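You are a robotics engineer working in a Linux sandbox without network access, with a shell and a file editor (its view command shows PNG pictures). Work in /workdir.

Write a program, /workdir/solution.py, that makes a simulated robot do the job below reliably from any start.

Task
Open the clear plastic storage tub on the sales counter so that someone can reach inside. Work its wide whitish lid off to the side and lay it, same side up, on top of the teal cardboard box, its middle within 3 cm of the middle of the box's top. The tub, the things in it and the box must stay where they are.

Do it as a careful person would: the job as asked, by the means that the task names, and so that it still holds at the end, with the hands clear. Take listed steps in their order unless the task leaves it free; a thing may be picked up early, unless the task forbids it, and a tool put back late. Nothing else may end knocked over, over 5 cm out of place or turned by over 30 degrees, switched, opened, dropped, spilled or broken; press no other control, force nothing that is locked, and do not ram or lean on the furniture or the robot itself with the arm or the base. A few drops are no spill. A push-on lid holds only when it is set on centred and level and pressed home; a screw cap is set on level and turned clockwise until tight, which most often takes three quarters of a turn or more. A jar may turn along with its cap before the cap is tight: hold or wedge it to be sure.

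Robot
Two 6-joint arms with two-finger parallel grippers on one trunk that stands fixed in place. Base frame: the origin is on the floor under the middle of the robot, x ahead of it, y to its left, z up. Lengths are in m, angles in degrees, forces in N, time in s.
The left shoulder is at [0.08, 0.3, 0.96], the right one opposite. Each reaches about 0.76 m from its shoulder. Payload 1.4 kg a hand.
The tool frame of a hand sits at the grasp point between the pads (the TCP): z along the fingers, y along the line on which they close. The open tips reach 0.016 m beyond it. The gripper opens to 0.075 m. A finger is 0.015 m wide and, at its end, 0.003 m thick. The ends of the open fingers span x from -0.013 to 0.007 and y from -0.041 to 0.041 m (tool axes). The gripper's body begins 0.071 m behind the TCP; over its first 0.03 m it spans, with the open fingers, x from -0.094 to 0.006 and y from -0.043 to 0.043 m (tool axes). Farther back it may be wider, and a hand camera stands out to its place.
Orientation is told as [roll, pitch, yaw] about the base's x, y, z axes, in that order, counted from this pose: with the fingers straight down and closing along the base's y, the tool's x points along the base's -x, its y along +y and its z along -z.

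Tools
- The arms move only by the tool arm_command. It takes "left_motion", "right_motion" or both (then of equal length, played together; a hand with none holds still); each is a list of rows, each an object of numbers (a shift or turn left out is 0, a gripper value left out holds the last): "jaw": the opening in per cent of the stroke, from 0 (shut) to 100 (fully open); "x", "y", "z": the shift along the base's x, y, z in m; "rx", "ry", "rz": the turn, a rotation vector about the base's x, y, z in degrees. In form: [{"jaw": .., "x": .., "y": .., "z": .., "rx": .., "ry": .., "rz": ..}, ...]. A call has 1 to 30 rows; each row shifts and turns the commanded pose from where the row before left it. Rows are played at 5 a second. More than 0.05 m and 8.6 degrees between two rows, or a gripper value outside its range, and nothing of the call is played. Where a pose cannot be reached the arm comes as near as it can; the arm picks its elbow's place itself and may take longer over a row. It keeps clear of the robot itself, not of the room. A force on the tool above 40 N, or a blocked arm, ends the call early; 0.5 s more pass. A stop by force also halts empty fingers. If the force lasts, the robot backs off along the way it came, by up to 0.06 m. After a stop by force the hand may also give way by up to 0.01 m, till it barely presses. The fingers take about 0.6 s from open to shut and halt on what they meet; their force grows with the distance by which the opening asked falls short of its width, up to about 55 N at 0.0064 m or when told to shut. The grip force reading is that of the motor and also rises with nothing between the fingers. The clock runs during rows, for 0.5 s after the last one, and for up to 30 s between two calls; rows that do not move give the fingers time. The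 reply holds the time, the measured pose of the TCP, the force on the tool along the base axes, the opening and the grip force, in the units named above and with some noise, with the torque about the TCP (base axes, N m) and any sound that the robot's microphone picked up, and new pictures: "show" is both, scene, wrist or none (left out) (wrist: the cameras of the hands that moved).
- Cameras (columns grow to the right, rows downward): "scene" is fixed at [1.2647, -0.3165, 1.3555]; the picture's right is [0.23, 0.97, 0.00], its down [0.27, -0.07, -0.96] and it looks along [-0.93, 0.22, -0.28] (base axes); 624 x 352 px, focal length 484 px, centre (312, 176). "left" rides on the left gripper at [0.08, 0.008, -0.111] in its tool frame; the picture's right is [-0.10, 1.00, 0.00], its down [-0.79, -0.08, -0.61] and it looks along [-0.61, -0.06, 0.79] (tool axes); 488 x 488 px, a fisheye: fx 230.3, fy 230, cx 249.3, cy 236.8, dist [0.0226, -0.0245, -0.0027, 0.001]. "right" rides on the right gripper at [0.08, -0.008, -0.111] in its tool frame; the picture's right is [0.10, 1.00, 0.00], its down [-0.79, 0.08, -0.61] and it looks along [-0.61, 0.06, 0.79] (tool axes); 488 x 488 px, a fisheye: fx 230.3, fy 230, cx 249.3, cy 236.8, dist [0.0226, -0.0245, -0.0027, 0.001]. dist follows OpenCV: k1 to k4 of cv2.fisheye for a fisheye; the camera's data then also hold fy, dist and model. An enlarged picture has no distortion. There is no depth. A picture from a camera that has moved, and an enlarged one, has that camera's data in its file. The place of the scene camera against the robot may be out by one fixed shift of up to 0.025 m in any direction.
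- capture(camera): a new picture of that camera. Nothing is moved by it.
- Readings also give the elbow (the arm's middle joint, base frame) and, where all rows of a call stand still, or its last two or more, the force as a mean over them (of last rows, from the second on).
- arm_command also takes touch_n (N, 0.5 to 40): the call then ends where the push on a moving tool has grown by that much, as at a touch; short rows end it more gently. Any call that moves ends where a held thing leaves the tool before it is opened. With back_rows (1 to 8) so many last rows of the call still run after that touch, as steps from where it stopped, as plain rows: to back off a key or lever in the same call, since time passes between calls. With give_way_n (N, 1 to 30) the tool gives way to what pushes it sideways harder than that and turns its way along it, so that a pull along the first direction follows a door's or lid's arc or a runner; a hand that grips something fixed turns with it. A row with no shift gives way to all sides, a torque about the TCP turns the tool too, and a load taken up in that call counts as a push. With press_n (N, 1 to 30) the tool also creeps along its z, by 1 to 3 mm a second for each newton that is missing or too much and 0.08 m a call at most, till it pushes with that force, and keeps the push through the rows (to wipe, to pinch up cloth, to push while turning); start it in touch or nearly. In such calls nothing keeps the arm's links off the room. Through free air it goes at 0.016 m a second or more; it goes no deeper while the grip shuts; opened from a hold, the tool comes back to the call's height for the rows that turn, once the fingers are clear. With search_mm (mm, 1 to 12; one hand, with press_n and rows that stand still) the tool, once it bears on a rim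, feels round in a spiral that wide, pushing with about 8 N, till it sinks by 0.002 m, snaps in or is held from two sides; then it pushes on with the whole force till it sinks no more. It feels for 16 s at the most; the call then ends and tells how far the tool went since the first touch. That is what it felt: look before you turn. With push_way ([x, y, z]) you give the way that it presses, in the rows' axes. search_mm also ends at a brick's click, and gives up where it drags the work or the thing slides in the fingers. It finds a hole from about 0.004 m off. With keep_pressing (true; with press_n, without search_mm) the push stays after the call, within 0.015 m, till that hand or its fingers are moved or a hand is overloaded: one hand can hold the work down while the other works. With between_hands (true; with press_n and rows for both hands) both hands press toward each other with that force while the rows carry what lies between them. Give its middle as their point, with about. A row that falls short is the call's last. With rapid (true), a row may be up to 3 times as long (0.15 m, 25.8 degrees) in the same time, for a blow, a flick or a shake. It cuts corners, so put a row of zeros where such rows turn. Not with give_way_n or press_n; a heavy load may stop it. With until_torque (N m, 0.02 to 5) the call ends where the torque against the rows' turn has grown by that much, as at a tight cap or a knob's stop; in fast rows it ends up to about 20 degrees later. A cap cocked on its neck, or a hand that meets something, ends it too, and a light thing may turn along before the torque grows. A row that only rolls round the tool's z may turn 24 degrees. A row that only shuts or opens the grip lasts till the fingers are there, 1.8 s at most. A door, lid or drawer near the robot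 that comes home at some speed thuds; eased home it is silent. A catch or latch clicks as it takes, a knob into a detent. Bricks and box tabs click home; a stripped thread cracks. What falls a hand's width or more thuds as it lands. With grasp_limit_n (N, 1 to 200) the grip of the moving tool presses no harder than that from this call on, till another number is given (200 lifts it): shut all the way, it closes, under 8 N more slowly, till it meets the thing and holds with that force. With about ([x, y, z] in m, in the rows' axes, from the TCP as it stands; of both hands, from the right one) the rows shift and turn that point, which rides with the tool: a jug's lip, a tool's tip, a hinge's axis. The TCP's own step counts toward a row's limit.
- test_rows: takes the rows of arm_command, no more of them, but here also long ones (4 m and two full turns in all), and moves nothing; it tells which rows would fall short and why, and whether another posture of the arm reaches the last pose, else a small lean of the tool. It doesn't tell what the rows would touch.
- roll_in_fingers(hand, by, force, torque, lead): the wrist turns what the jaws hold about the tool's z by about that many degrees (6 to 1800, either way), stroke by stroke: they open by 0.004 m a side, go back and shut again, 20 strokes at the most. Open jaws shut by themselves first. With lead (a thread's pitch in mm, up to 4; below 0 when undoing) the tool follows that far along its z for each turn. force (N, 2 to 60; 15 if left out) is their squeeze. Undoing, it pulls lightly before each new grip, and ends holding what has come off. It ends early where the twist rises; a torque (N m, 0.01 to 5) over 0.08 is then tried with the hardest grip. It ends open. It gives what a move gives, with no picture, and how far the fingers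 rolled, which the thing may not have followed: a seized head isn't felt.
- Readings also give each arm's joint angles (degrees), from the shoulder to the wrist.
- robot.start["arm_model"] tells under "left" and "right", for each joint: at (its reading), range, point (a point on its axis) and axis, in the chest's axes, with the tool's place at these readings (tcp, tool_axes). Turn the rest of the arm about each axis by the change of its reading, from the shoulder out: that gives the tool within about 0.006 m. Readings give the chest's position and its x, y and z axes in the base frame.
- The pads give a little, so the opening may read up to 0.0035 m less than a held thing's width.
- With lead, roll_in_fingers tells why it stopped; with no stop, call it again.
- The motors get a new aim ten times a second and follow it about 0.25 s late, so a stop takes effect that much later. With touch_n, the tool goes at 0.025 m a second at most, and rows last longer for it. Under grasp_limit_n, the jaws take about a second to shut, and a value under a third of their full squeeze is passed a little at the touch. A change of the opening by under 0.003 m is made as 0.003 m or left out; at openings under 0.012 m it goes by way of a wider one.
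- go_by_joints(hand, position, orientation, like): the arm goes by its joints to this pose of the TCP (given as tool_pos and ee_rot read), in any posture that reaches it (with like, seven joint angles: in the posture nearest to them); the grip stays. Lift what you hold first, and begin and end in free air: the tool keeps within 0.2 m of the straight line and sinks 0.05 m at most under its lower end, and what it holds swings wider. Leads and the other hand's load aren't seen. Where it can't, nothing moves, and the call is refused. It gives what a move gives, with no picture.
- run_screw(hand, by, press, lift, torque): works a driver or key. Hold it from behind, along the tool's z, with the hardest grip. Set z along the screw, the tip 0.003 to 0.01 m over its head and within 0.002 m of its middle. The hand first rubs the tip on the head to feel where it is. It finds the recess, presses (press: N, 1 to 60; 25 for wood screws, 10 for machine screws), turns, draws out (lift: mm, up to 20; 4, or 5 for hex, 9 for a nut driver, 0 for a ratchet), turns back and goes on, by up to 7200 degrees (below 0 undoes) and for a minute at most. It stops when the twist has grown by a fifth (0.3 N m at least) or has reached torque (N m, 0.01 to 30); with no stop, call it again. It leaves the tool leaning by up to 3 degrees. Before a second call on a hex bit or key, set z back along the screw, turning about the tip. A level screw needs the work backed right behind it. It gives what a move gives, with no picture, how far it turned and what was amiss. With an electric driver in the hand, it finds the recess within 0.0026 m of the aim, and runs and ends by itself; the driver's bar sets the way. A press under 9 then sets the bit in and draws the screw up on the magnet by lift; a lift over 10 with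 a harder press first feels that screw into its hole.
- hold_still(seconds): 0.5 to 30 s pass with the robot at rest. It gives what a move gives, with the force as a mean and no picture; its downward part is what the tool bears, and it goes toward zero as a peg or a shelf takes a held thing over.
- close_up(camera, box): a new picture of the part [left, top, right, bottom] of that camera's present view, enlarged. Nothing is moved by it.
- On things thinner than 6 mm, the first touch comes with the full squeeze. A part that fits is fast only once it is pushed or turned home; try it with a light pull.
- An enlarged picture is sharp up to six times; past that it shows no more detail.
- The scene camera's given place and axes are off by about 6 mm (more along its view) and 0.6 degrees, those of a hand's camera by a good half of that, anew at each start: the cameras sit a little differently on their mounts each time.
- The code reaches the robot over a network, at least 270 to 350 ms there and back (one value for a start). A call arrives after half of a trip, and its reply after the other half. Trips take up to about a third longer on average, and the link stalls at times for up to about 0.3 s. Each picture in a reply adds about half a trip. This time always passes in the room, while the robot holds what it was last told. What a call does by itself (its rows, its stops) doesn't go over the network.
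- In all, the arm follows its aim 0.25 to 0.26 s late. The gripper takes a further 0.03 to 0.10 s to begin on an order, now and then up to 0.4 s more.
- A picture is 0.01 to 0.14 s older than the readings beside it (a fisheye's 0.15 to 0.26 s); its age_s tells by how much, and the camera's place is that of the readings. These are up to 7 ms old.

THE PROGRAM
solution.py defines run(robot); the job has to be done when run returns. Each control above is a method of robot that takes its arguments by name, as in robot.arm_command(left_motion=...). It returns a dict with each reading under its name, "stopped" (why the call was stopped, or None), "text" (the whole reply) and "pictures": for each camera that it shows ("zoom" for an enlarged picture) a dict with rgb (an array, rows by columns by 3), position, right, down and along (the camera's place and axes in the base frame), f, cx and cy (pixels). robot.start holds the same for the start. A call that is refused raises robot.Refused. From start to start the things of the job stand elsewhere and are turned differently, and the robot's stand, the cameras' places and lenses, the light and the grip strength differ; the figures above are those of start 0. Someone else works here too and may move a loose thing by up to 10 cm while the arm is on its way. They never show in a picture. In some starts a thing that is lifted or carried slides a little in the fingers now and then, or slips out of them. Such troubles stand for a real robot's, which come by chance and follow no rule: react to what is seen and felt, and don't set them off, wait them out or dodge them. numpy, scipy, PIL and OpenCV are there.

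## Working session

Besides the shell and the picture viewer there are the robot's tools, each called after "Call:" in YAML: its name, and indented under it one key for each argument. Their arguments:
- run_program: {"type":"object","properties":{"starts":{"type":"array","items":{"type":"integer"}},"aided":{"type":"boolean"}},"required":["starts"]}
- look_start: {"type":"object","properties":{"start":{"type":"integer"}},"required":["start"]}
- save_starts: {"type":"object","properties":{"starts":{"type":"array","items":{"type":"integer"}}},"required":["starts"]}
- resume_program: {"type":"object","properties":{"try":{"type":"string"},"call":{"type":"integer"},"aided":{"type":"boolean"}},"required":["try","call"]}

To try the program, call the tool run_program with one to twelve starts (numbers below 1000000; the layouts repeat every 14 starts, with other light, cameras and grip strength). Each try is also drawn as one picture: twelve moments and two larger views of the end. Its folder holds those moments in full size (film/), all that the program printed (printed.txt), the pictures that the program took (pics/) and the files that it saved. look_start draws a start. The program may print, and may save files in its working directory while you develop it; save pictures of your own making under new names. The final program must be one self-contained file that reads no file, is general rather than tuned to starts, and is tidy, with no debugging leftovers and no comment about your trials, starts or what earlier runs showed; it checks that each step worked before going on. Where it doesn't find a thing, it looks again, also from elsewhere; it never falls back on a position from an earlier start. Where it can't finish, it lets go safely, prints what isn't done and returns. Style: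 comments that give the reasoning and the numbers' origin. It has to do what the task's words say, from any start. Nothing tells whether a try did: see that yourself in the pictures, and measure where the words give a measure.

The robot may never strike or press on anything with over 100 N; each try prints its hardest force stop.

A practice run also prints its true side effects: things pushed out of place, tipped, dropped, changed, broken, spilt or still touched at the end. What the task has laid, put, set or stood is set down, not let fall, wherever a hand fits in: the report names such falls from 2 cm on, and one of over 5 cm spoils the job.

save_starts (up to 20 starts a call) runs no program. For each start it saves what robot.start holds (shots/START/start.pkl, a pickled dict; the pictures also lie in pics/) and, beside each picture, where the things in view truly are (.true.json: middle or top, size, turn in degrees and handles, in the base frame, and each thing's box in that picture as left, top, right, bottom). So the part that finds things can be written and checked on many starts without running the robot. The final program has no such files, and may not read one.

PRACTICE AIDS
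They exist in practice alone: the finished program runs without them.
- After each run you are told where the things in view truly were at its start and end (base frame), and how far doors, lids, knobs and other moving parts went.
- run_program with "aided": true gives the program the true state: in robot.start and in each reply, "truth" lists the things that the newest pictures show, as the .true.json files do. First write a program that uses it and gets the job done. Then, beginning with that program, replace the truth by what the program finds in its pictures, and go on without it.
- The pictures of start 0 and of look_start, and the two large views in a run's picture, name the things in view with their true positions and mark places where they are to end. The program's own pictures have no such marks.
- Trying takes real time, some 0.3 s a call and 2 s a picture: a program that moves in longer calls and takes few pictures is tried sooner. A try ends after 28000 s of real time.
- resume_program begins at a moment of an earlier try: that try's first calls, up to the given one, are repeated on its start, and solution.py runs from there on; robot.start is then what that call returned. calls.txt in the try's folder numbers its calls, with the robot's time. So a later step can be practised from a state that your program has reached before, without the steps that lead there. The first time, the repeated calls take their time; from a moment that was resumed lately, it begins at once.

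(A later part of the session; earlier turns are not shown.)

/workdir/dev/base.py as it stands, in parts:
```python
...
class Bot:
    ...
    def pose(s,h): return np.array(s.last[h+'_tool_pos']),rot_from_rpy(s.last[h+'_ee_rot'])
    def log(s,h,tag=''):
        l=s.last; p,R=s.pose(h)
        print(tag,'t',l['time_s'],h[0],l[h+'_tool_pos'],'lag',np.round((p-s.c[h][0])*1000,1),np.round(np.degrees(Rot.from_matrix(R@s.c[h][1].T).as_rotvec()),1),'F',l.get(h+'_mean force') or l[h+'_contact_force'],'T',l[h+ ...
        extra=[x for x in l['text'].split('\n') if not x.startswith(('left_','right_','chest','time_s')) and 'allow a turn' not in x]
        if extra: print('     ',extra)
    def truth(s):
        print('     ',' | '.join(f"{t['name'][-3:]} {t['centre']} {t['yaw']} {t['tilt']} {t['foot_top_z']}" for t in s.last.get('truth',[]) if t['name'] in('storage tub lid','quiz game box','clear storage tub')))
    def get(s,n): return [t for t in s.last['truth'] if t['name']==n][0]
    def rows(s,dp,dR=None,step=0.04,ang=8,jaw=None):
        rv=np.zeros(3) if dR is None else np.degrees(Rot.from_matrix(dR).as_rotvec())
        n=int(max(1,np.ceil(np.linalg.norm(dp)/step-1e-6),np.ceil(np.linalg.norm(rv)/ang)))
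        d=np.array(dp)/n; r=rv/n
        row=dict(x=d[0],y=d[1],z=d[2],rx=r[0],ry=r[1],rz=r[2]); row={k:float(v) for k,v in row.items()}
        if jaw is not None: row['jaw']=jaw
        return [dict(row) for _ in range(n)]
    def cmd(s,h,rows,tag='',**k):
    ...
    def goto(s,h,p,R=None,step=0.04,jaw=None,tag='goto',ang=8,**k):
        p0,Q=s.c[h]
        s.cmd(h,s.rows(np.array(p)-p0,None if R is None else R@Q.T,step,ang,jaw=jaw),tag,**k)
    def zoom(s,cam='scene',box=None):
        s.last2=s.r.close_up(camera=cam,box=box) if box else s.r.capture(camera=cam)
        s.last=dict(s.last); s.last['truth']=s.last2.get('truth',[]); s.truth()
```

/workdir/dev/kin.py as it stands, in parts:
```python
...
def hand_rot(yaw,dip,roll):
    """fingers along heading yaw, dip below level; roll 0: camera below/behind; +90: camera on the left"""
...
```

Call:
run_program:
  starts: [0]
  aided: true

```text
start 0: the program ran to its end; ended at 45 s after 25 calls; force stops 0; side effects: none; picture: runs/005_start0/film.png
truly, at the start (base frame, m): storage tub lid middle [0.55, 0.15, 1.035], turned -90.0 degrees; quiz game box middle [0.584, -0.079, 0.975], turned 30.0 degrees; clear storage tub middle [0.55, 0.15, 0.975], turned -90.0 degrees; calculator middle [0.56, 0.41, 0.93], turned -85.0 degrees; bandana middle [0.481, -0.691, 0.92], its own corners [[0.336, -0.544, 0.921], [0.333, -0.825, 0.921], [0.617, -0.833, 0.921], [0.62, -0.551, 0.921]], 100% lying open; till cash drawer middle [0.345, 0.7, 0.956], slid to 0.0 (shut 0.0, open 0.3)
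truly, at the end (base frame, m): storage tub lid middle [0.501, 0.151, 1.035], turned -91.0 degrees; quiz game box middle [0.584, -0.079, 0.975], turned 30.0 degrees; wooden block middle [0.531, 0.157, 0.979], turned -92.0 degrees; wooden block middle [0.532, 0.188, 0.979], turned -92.0 degrees; clear storage tub middle [0.55, 0.15, 0.975], turned -90.0 degrees; desk sign middle [0.592, 0.167, 0.988], turned -95.0 degrees; card stack middle [0.55, 0.17, 0.945], turned -90.0 degrees; calculator middle [0.56, 0.41, 0.93], turned -85.0 degrees; bandana middle [0.481, -0.691, 0.92], its own corners [[0.336, -0.544, 0.921], [0.333, -0.825, 0.921], [0.617, -0.833, 0.921], [0.62, -0.551, 0.921]], 100% lying open; till void key middle [0.366, 0.581, 1.096], slid to -0.0 (shut 0.0, open 0.002)
truly, parts that move: till cash drawer slides from 0 (shut) to 300 (open) mm: 0 at the start, 0 to 0 on the way, 0 at the end; till void key slides from 0 (shut) to 2 (open) mm: -0 at the start, -0 to -0 on the way, -0 at the end
79, 0.975] 30.0 0 [0.92, 1.03] | tub [0.55, 0.15, 0.975] -90.0 0 [0.92, 1.03]
drag t 29.7 l [0.5422, 0.1472, 1.0581] lag [17.2 -2.8 23.1] [-1.7 -5.7  0.3] F [5.76, -1.78, 4.91] T [-0.05, -0.07, 0.0] gap 0.0 41.5
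      lid [0.558, 0.148, 1.035] -90.0 0 [1.03, 1.041] | box [0.584, -0.079, 0.975] 30.0 0 [0.92, 1.03] | tub [0.55, 0.15, 0.975] -90.0 0 [0.92, 1.03]
drag t 31.7 l [0.5317, 0.1482, 1.058] lag [16.7 -1.8 23. ] [-1.4 -5.7  0.2] F [6.37, -2.14, 5.22] T [-0.04, -0.13, 0.01] gap 0.0 41.8
      lid [0.55, 0.149, 1.035] -90.0 0 [1.03, 1.041] | box [0.584, -0.079, 0.975] 30.0 0 [0.92, 1.03] | tub [0.55, 0.15, 0.975] -90.0 0 [0.92, 1.03]
drag t 33.7 l [0.5221, 0.1481, 1.0577] lag [17.1 -1.9 22.7] [-1.4 -5.7  0.2] F [6.07, -1.2, 5.08] T [-0.03, -0.04, -0.04] gap 0.0 41.8
      lid [0.543, 0.149, 1.035] -90.0 0 [1.03, 1.041] | box [0.584, -0.079, 0.975] 30.0 0 [0.92, 1.03] | tub [0.55, 0.15, 0.975] -90.0 0 [0.92, 1.03]
drag t 35.7 l [0.5125, 0.1482, 1.0576] lag [17.5 -1.8 22.6] [-1.4 -5.7  0.2] F [5.84, -1.48, 5.01] T [-0.01, -0.08, -0.03] gap 0.0 42.6
      lid [0.535, 0.149, 1.035] -90.0 0 [1.03, 1.041] | box [0.584, -0.079, 0.975] 30.0 0 [0.92, 1.03] | tub [0.55, 0.15, 0.975] -90.0 0 [0.92, 1.03]
drag t 37.7 l [0.5023, 0.1477, 1.0579] lag [17.3 -2.3 22.9] [-1.4 -5.7  0.2] F [5.74, -1.57, 4.95] T [-0.01, -0.08, -0.05] gap 0.0 41.8
      lid [0.527, 0.148, 1.035] -91.0 0 [1.03, 1.041] | box [0.584, -0.079, 0.975] 30.0 0 [0.92, 1.03] | tub [0.55, 0.15, 0.975] -90.0 0 [0.92, 1.03]
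drag t 39.8 l [0.4926, 0.1477, 1.0577] lag [17.6 -2.3 22.7] [-1.4 -5.8  0.3] F [5.53, -1.91, 5.05] T [-0.01, -0.1, -0.02] gap 0.0 41.8
      lid [0.519, 0.148, 1.035] -91.0 0 [1.03, 1.041] | box [0.584, -0.079, 0.975] 30.0 0 [0.92, 1.03] | tub [0.55, 0.15, 0.975] -90.0 0 [0.92, 1.03]
drag t 41.8 l [0.4823, 0.1476, 1.0577] lag [17.3 -2.4 22.7] [-1.4 -5.5  0.3] F [5.75, -1.78, 5.04] T [0.01, -0.03, -0.09] gap 0.0 42.2
      lid [0.511, 0.148, 1.035] -91.0 0 [1.03, 1.041] | box [0.584, -0.079, 0.975] 30.0 0 [0.92, 1.03] | tub [0.55, 0.15, 0.975] -90.0 0 [0.92, 1.03]
      lid [0.511, 0.148, 1.035] -91.0 0 [1.03, 1.041] | box [0.584, -0.079, 0.975] 30.0 0 [0.92, 1.03] | tub [0.55, 0.15, 0.975] -90.0 0 [0.92, 1.03]
up t 44.3 l [0.4645, 0.1521, 1.0952] lag [-0.5  2.1  0.2] [ 0.2 -0.5  0. ] F [-3.1, 2.0, -3.3] T [0.0, -0.12, 0.0] gap 0.0 42.6
      lid [0.501, 0.151, 1.035] -91.0 0 [1.03, 1.041] | box [0.584, -0.079, 0.975] 30.0 0 [0.92, 1.03] | tub [0.55, 0.15, 0.975] -90.0 0 [0.92, 1.03]
```

```bash
cd /workdir; cat runs/$(ls runs | tail -1)/printed.txt
```

```text
      lid [0.55, 0.15, 1.035] -90.0 0 [1.03, 1.041] | box [0.584, -0.079, 0.975] 30.0 0 [0.92, 1.03] | tub [0.55, 0.15, 0.975] -90.0 0 [0.92, 1.03]
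goto t 1.7 l [0.3599, 0.2722, 1.1166] lag [-0.1  2.2 -3.4] [0.  1.2 0.5] F [-2.4, 1.0, -5.4] T [0.02, 0.0, 0.07] gap 0.0 42.0
goto t 4.9 l [0.5329, 0.1529, 1.1072] lag [-2.1  2.9  2.2] [-0.3 -0.2  0.6] F [2.0, 0.4, 1.8] T [0.0, 0.16, 0.05] gap 0.0 41.9
down t 6.5 l [0.5348, 0.1511, 1.1] lag [-0.2  1.1 -0. ] [-0.2 -0.   0.5] F [4.36, -1.33, 4.06] T [0.0, 0.05, 0.01] gap 0.0 41.8
      lid [0.55, 0.15, 1.035] -90.0 0 [1.03, 1.041] | box [0.584, -0.079, 0.975] 30.0 0 [0.92, 1.03] | tub [0.55, 0.15, 0.975] -90.0 0 [0.92, 1.03]
down t 8.2 l [0.5356, 0.1507, 1.0913] lag [ 0.6  0.7 -3.7] [0.1 0.5 0.3] F [1.83, -0.75, 0.87] T [-0.03, -0.01, 0.07] gap 0.0 42.4
      lid [0.55, 0.15, 1.035] -90.0 0 [1.03, 1.041] | box [0.584, -0.079, 0.975] 30.0 0 [0.92, 1.03] | tub [0.55, 0.15, 0.975] -90.0 0 [0.92, 1.03]
down t 9.8 l [0.5362, 0.1502, 1.0847] lag [ 1.2  0.2 -5.3] [0.2 0.7 0.3] F [4.34, -1.86, 3.05] T [0.0, 0.04, 0.03] gap 0.0 42.5
      lid [0.55, 0.15, 1.035] -90.0 0 [1.03, 1.041] | box [0.584, -0.079, 0.975] 30.0 0 [0.92, 1.03] | tub [0.55, 0.15, 0.975] -90.0 0 [0.92, 1.03]
down t 11.4 l [0.5366, 0.1504, 1.0801] lag [ 1.6  0.4 -4.9] [0.2 0.7 0.3] F [5.39, -2.44, 3.22] T [-0.02, 0.06, 0.05] gap 0.0 42.2
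      lid [0.55, 0.15, 1.035] -90.0 0 [1.03, 1.041] | box [0.584, -0.079, 0.975] 30.0 0 [0.92, 1.03] | tub [0.55, 0.15, 0.975] -90.0 0 [0.92, 1.03]
down t 13.0 l [0.5364, 0.1504, 1.0748] lag [ 1.4  0.4 -5.2] [0.2 0.7 0.3] F [6.64, -2.96, 3.65] T [0.03, 0.08, 0.06] gap 0.0 42.3
      lid [0.55, 0.15, 1.035] -90.0 0 [1.03, 1.041] | box [0.584, -0.079, 0.975] 30.0 0 [0.92, 1.03] | tub [0.55, 0.15, 0.975] -90.0 0 [0.92, 1.03]
down t 14.7 l [0.5362, 0.1505, 1.0701] lag [ 1.2  0.5 -4.9] [0.2 0.8 0.3] F [3.17, -1.53, 1.93] T [0.01, 0.07, 0.0] gap 0.0 42.0
      lid [0.55, 0.15, 1.035] -90.0 0 [1.03, 1.041] | box [0.584, -0.079, 0.975] 30.0 0 [0.92, 1.03] | tub [0.55, 0.15, 0.975] -90.0 0 [0.92, 1.03]
down t 16.3 l [0.5365, 0.1502, 1.0641] lag [ 1.5  0.2 -5.9] [0.2 0.8 0.3] F [6.13, -2.71, 3.84] T [0.0, 0.08, -0.03] gap 0.0 42.6
      lid [0.55, 0.15, 1.035] -90.0 0 [1.03, 1.041] | box [0.584, -0.079, 0.975] 30.0 0 [0.92, 1.03] | tub [0.55, 0.15, 0.975] -90.0 0 [0.92, 1.03]
down t 17.9 l [0.5358, 0.1501, 1.0599] lag [ 0.8  0.1 -5.1] [0.2 0.7 0.3] F [6.31, -2.72, 3.15] T [0.03, 0.06, 0.02] gap 0.0 42.1
      lid [0.55, 0.15, 1.035] -90.0 0 [1.03, 1.041] | box [0.584, -0.079, 0.975] 30.0 0 [0.92, 1.03] | tub [0.55, 0.15, 0.975] -90.0 0 [0.92, 1.03]
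down t 19.5 l [0.536, 0.1499, 1.0595] lag [ 1.  -0.1 -0.5] [-0.1  0.   0.2] F [4.21, -1.98, 3.44] T [0.04, 0.03, 0.01] gap 0.0 42.1
      lid [0.55, 0.15, 1.035] -90.0 0 [1.03, 1.041] | box [0.584, -0.079, 0.975] 30.0 0 [0.92, 1.03] | tub [0.55, 0.15, 0.975] -90.0 0 [0.92, 1.03]
down t 21.1 l [0.5381, 0.1498, 1.0593] lag [ 3.1 -0.2  4.3] [-0.4 -0.8  0.3] F [5.24, -2.14, 4.64] T [0.0, 0.07, 0.07] gap 0.0 42.8
      lid [0.552, 0.149, 1.035] -90.0 0 [1.03, 1.041] | box [0.584, -0.079, 0.975] 30.0 0 [0.92, 1.03] | tub [0.55, 0.15, 0.975] -90.0 0 [0.92, 1.03]
down t 22.8 l [0.5404, 0.1492, 1.059] lag [ 5.4 -0.8  9. ] [-0.7 -1.8  0.3] F [4.76, -1.9, 4.54] T [0.02, 0.12, 0.03] gap 0.0 42.3
      lid [0.554, 0.149, 1.035] -90.0 0 [1.03, 1.041] | box [0.584, -0.079, 0.975] 30.0 0 [0.92, 1.03] | tub [0.55, 0.15, 0.975] -90.0 0 [0.92, 1.03]
down t 24.4 l [0.541, 0.1487, 1.0584] lag [ 6.  -1.3 13.4] [-0.9 -2.6  0.3] F [4.77, -2.52, 5.63] T [0.0, 0.07, 0.08] gap 0.0 41.8
      lid [0.555, 0.149, 1.035] -90.0 0 [1.03, 1.041] | box [0.584, -0.079, 0.975] 30.0 0 [0.92, 1.03] | tub [0.55, 0.15, 0.975] -90.0 0 [0.92, 1.03]
down t 26.0 l [0.543, 0.1481, 1.0581] lag [ 8.  -1.9 18.1] [-1.1 -3.4  0.3] F [2.19, -1.08, 4.53] T [-0.03, 0.1, 0.01] gap 0.0 42.0
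      lid [0.557, 0.149, 1.035] -90.0 0 [1.03, 1.041] | box [0.584, -0.079, 0.975] 30.0 0 [0.92, 1.03] | tub [0.55, 0.15, 0.975] -90.0 0 [0.92, 1.03]
down t 27.6 l [0.5442, 0.148, 1.0577] lag [ 9.2 -2.  22.7] [-1.3 -4.2  0.3] F [3.89, -1.95, 6.6] T [-0.03, 0.08, 0.0] gap 0.0 42.6
      lid [0.559, 0.148, 1.035] -90.0 0 [1.03, 1.041] | box [0.584, -0.079, 0.975] 30.0 0 [0.92, 1.03] | tub [0.55, 0.15, 0.975] -90.0 0 [0.92, 1.03]
drag t 29.7 l [0.5422, 0.1472, 1.0581] lag [17.2 -2.8 23.1] [-1.7 -5.7  0.3] F [5.76, -1.78, 4.91] T [-0.05, -0.07, 0.0] gap 0.0 41.5
      lid [0.558, 0.148, 1.035] -90.0 0 [1.03, 1.041] | box [0.584, -0.079, 0.975] 30.0 0 [0.92, 1.03] | tub [0.55, 0.15, 0.975] -90.0 0 [0.92, 1.03]
drag t 31.7 l [0.5317, 0.1482, 1.058] lag [16.7 -1.8 23. ] [-1.4 -5.7  0.2] F [6.37, -2.14, 5.22] T [-0.04, -0.13, 0.01] gap 0.0 41.8
      lid [0.55, 0.149, 1.035] -90.0 0 [1.03, 1.041] | box [0.584, -0.079, 0.975] 30.0 0 [0.92, 1.03] | tub [0.55, 0.15, 0.975] -90.0 0 [0.92, 1.03]
drag t 33.7 l [0.5221, 0.1481, 1.0577] lag [17.1 -1.9 22.7] [-1.4 -5.7  0.2] F [6.07, -1.2, 5.08] T [-0.03, -0.04, -0.04] gap 0.0 41.8
      lid [0.543, 0.149, 1.035] -90.0 0 [1.03, 1.041] | box [0.584, -0.079, 0.975] 30.0 0 [0.92, 1.03] | tub [0.55, 0.15, 0.975] -90.0 0 [0.92, 1.03]
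drag t 35.7 l [0.5125, 0.1482, 1.0576] lag [17.5 -1.8 22.6] [-1.4 -5.7  0.2] F [5.84, -1.48, 5.01] T [-0.01, -0.08, -0.03] gap 0.0 42.6
      lid [0.535, 0.149, 1.035] -90.0 0 [1.03, 1.041] | box [0.584, -0.079, 0.975] 30.0 0 [0.92, 1.03] | tub [0.55, 0.15, 0.975] -90.0 0 [0.92, 1.03]
drag t 37.7 l [0.5023, 0.1477, 1.0579] lag [17.3 -2.3 22.9] [-1.4 -5.7  0.2] F [5.74, -1.57, 4.95] T [-0.01, -0.08, -0.05] gap 0.0 41.8
      lid [0.527, 0.148, 1.035] -91.0 0 [1.03, 1.041] | box [0.584, -0.079, 0.975] 30.0 0 [0.92, 1.03] | tub [0.55, 0.15, 0.975] -90.0 0 [0.92, 1.03]
drag t 39.8 l [0.4926, 0.1477, 1.0577] lag [17.6 -2.3 22.7] [-1.4 -5.8  0.3] F [5.53, -1.91, 5.05] T [-0.01, -0.1, -0.02] gap 0.0 41.8
      lid [0.519, 0.148, 1.035] -91.0 0 [1.03, 1.041] | box [0.584, -0.079, 0.975] 30.0 0 [0.92, 1.03] | tub [0.55, 0.15, 0.975] -90.0 0 [0.92, 1.03]
drag t 41.8 l [0.4823, 0.1476, 1.0577] lag [17.3 -2.4 22.7] [-1.4 -5.5  0.3] F [5.75, -1.78, 5.04] T [0.01, -0.03, -0.09] gap 0.0 42.2
      lid [0.511, 0.148, 1.035] -91.0 0 [1.03, 1.041] | box [0.584, -0.079, 0.975] 30.0 0 [0.92, 1.03] | tub [0.55, 0.15, 0.975] -90.0 0 [0.92, 1.03]
      lid [0.511, 0.148, 1.035] -91.0 0 [1.03, 1.041] | box [0.584, -0.079, 0.975] 30.0 0 [0.92, 1.03] | tub [0.55, 0.15, 0.975] -90.0 0 [0.92, 1.03]
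up t 44.3 l [0.4645, 0.1521, 1.0952] lag [-0.5  2.1  0.2] [ 0.2 -0.5  0. ] F [-3.1, 2.0, -3.3] T [0.0, -0.12, 0.0] gap 0.0 42.6
      lid [0.501, 0.151, 1.035] -91.0 0 [1.03, 1.041] | box [0.584, -0.079, 0.975] 30.0 0 [0.92, 1.03] | tub [0.55, 0.15, 0.975] -90.0 0 [0.92, 1.03]
```

```bash
cd /workdir/dev; cat > e2.py <<'E'
def run(robot):
    b=Bot(robot); b.truth()
    lid=np.array(b.get('storage tub lid')['centre']); box=np.array(b.get('quiz game box')['centre'])
    b.goto('left',[0.42,0.30,1.30],hand_rot(-25,35,0),show='both')
    yaw=15
    R=hand_rot(yaw,0,90); z=R[:,2]
    g=lid-z*(0.103-0.022)/z[0]; g[2]=1.037
    b.goto('right',[0.33,-0.35,1.15],hand_rot(0,45,20),jaw=60)
    b.goto('right',g-z*0.08+[0,0,0.1],R)
    b.goto('right',g-z*0.08,R,step=0.02,show='both')
    for i in range(1):
        p,Q=b.pose('right'); b.goto('right',b.c['right'][0]+(g-z*0.08-p),R@Q.T@b.c['right'][1])
    b.cmd('right',b.rows(z*0.08,step=0.01),'in',show='both')
    b.zoom('scene',[360,130,600,320])
    b.cmd('right',[{'jaw':40},{'jaw':25},{'jaw':0},{},{}],'shut',show='both'); b.truth()
    b.cmd('right',b.rows([0,0,0.06],step=0.01)+[{}]*3,'lift',show='both'); b.truth()
    b.zoom('scene',[360,130,600,320])
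    b.last=robot.hold_still(seconds=5); b.log('right'); b.truth()
E
cat kin.py base.py e2.py > ../solution.py
```

```text
(no output)
```

Call:
resume_program:
  try: "runs/005_start0"
  call: 25
  aided: true

```text
start 0: the program ran to its end; ended at 71 s after 11 calls; force stops 0; side effects: clear tub lid is still touched; picture: runs/006_start0/film.png
truly, at the start (base frame, m): storage tub lid middle [0.55, 0.15, 1.035], turned -90.0 degrees; quiz game box middle [0.584, -0.079, 0.975], turned 30.0 degrees; clear storage tub middle [0.55, 0.15, 0.975], turned -90.0 degrees; calculator middle [0.56, 0.41, 0.93], turned -85.0 degrees; bandana middle [0.481, -0.691, 0.92], its own corners [[0.336, -0.544, 0.921], [0.333, -0.825, 0.921], [0.617, -0.833, 0.921], [0.62, -0.551, 0.921]], 100% lying open; till cash drawer middle [0.345, 0.7, 0.956], slid to 0.0 (shut 0.0, open 0.3)
truly, at the end (base frame, m): storage tub lid middle [0.503, 0.153, 1.073], turned -91.0 degrees; quiz game box middle [0.584, -0.079, 0.975], turned 30.0 degrees; wooden block middle [0.531, 0.157, 0.979], turned -92.0 degrees; wooden block middle [0.532, 0.188, 0.979], turned -92.0 degrees; clear storage tub middle [0.55, 0.15, 0.975], turned -90.0 degrees; card stack middle [0.55, 0.17, 0.945], turned -90.0 degrees; desk sign middle [0.592, 0.167, 0.988], turned -95.0 degrees; calculator middle [0.56, 0.41, 0.93], turned -85.0 degrees; till void key middle [0.366, 0.581, 1.096], slid to -0.0 (shut 0.0, open 0.002); till cash key middle [0.297, 0.581, 1.074], slid to -0.0 (shut 0.0, open 0.002)
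truly, parts that move: till cash drawer slides from 0 (shut) to 300 (open) mm: 0 at the start, 0 to 0 on the way, 0 at the end; till void key slides from 0 (shut) to 2 (open) mm: -0 at the start, -0 to -0 on the way, -0 at the end; till cash key slides from 0 (shut) to 2 (open) mm: -0 at the start, -0 to -0 on the way, -0 at the end
      lid [0.501, 0.151, 1.035] -91.0 0 [1.03, 1.041] | box [0.584, -0.079, 0.975] 30.0 0 [0.92, 1.03] | tub [0.55, 0.15, 0.975] -90.0 0 [0.92, 1.03]
goto t 47.0 l [0.4347, 0.2525, 1.238] lag [ 14.7 -47.5 -62. ] [ 19.9  -3.4 -17.4] F [-1.3, -0.7, -2.1] T [-0.01, -0.05, 0.02] gap 0.0 41.7
      ['left hand out of reach, approached as far as the arm can: row 8 (row 8: joint 4 at its end (1 is at the shoulder); short by 0.008 m and 2.0 degrees)']
goto t 49.6 r [0.3293, -0.3513, 1.1506] lag [-0.7 -1.3  0.6] [-0.   0.3  0.3] F [0.9, -0.5, 4.1] T [-0.03, 0.1, 0.05] gap 0.0451 0.2
goto t 52.8 r [0.3435, 0.1053, 1.1348] lag [ 0.8 -3.3 -2.2] [-0.6  0.6  0.2] F [-0.1, -1.9, -0.2] T [-0.13, 0.04, 0.08] gap 0.0451 0.1
goto t 54.6 r [0.3435, 0.1081, 1.0417] lag [ 0.8 -0.5  4.7] [0.3 0.2 0.1] F [0.7, -0.5, 2.3] T [-0.15, 0.04, 0.0] gap 0.0451 0.1
goto t 56.0 r [0.3439, 0.1092, 1.0366] lag [1.9 0.1 4.3] [ 0.3 -0.  -0.1] F [0.6, 0.6, 2.2] T [-0.03, 0.03, 0.02] gap 0.0451 0.1
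in t 58.4 r [0.4173, 0.1281, 1.0364] lag [-1.9 -1.7  4.1] [ 0.3 -0.3 -0.4] F [-2.3, -3.5, 1.0] T [0.05, -0.03, -0.06] gap 0.0451 0.1
      lid [0.501, 0.151, 1.035] -91.0 0 [1.03, 1.041] | box [0.584, -0.079, 0.975] 30.0 0 [0.92, 1.03] | tub [0.55, 0.15, 0.975] -90.0 0 [0.92, 1.03]
shut t 61.6 r [0.4178, 0.1291, 1.034] lag [-1.4 -0.7  1.7] [ 0.  -0.1 -0.1] F [-2.17, -1.88, 1.15] T [-0.13, 0.04, -0.04] gap 0.0104 55.7
      lid [0.501, 0.151, 1.037] -91.0 1 [1.03, 1.043] | box [0.584, -0.079, 0.975] 30.0 0 [0.92, 1.03] | tub [0.55, 0.15, 0.975] -90.0 0 [0.92, 1.03]
lift t 64.6 r [0.4193, 0.1301, 1.0733] lag [  0.1   0.3 -19. ] [-2.4  1.4 -0.1] F [-0.31, 0.17, -3.83] T [0.07, 0.01, -0.03] gap 0.0104 54.6
      lid [0.503, 0.153, 1.072] -91.0 2 [1.061, 1.083] | box [0.584, -0.079, 0.975] 30.0 0 [0.92, 1.03] | tub [0.55, 0.15, 0.975] -90.0 0 [0.92, 1.03]
      lid [0.503, 0.153, 1.072] -91.0 2 [1.061, 1.083] | box [0.584, -0.079, 0.975] 30.0 0 [0.92, 1.03] | tub [0.55, 0.15, 0.975] -90.0 0 [0.92, 1.03]
 t 71.2 r [0.4196, 0.1301, 1.0739] lag [  0.4   0.3 -18.4] [-2.3  1.3 -0.1] F [-0.25, 0.18, -3.01] T [0.03, 0.01, -0.05] gap 0.0104 54.8
      lid [0.503, 0.153, 1.073] -91.0 2 [1.062, 1.083] | box [0.584, -0.079, 0.975] 30.0 0 [0.92, 1.03] | tub [0.55, 0.15, 0.975] -90.0 0 [0.92, 1.03]
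```

```bash
cd /workdir; cat > dev/mont.py <<'E'
import sys,glob
from PIL import Image,ImageDraw
def mont(files,out,W=1500):
    ims=[Image.open(f).convert('RGB') for f in files]
    x=y=h=0;pos=[]
    for im in ims:
        if x+im.width>W: x=0;y+=h;h=0
        pos.append((x,y));x+=im.width;h=max(h,im.height)
    M=Image.new('RGB',(W,y+h))
    for im,p,f in zip(ims,pos,files):
        M.paste(im,p);ImageDraw.Draw(M).text((p[0]+3,p[1]+3),'/'.join(f.split('/')[-3::2]),fill=(255,255,0))
    M.save(out)
if __name__=='__main__': mont(sys.argv[2:],sys.argv[1])
E
ls runs/006_start0/pics/*.png; python3 dev/mont.py pics/a.png $(ls runs/006_start0/pics/*.png | grep -v scene)
```

```text
runs/006_start0/pics/032_left.png
runs/006_start0/pics/032_scene.png
runs/006_start0/pics/033_left.png
runs/006_start0/pics/033_scene.png
runs/006_start0/pics/037_right.png
runs/006_start0/pics/037_scene.png
runs/006_start0/pics/039_right.png
runs/006_start0/pics/039_scene.png
runs/006_start0/pics/040_zoom.png
runs/006_start0/pics/041_right.png
runs/006_start0/pics/041_scene.png
runs/006_start0/pics/042_right.png
runs/006_start0/pics/042_scene.png
runs/006_start0/pics/043_zoom.png
```

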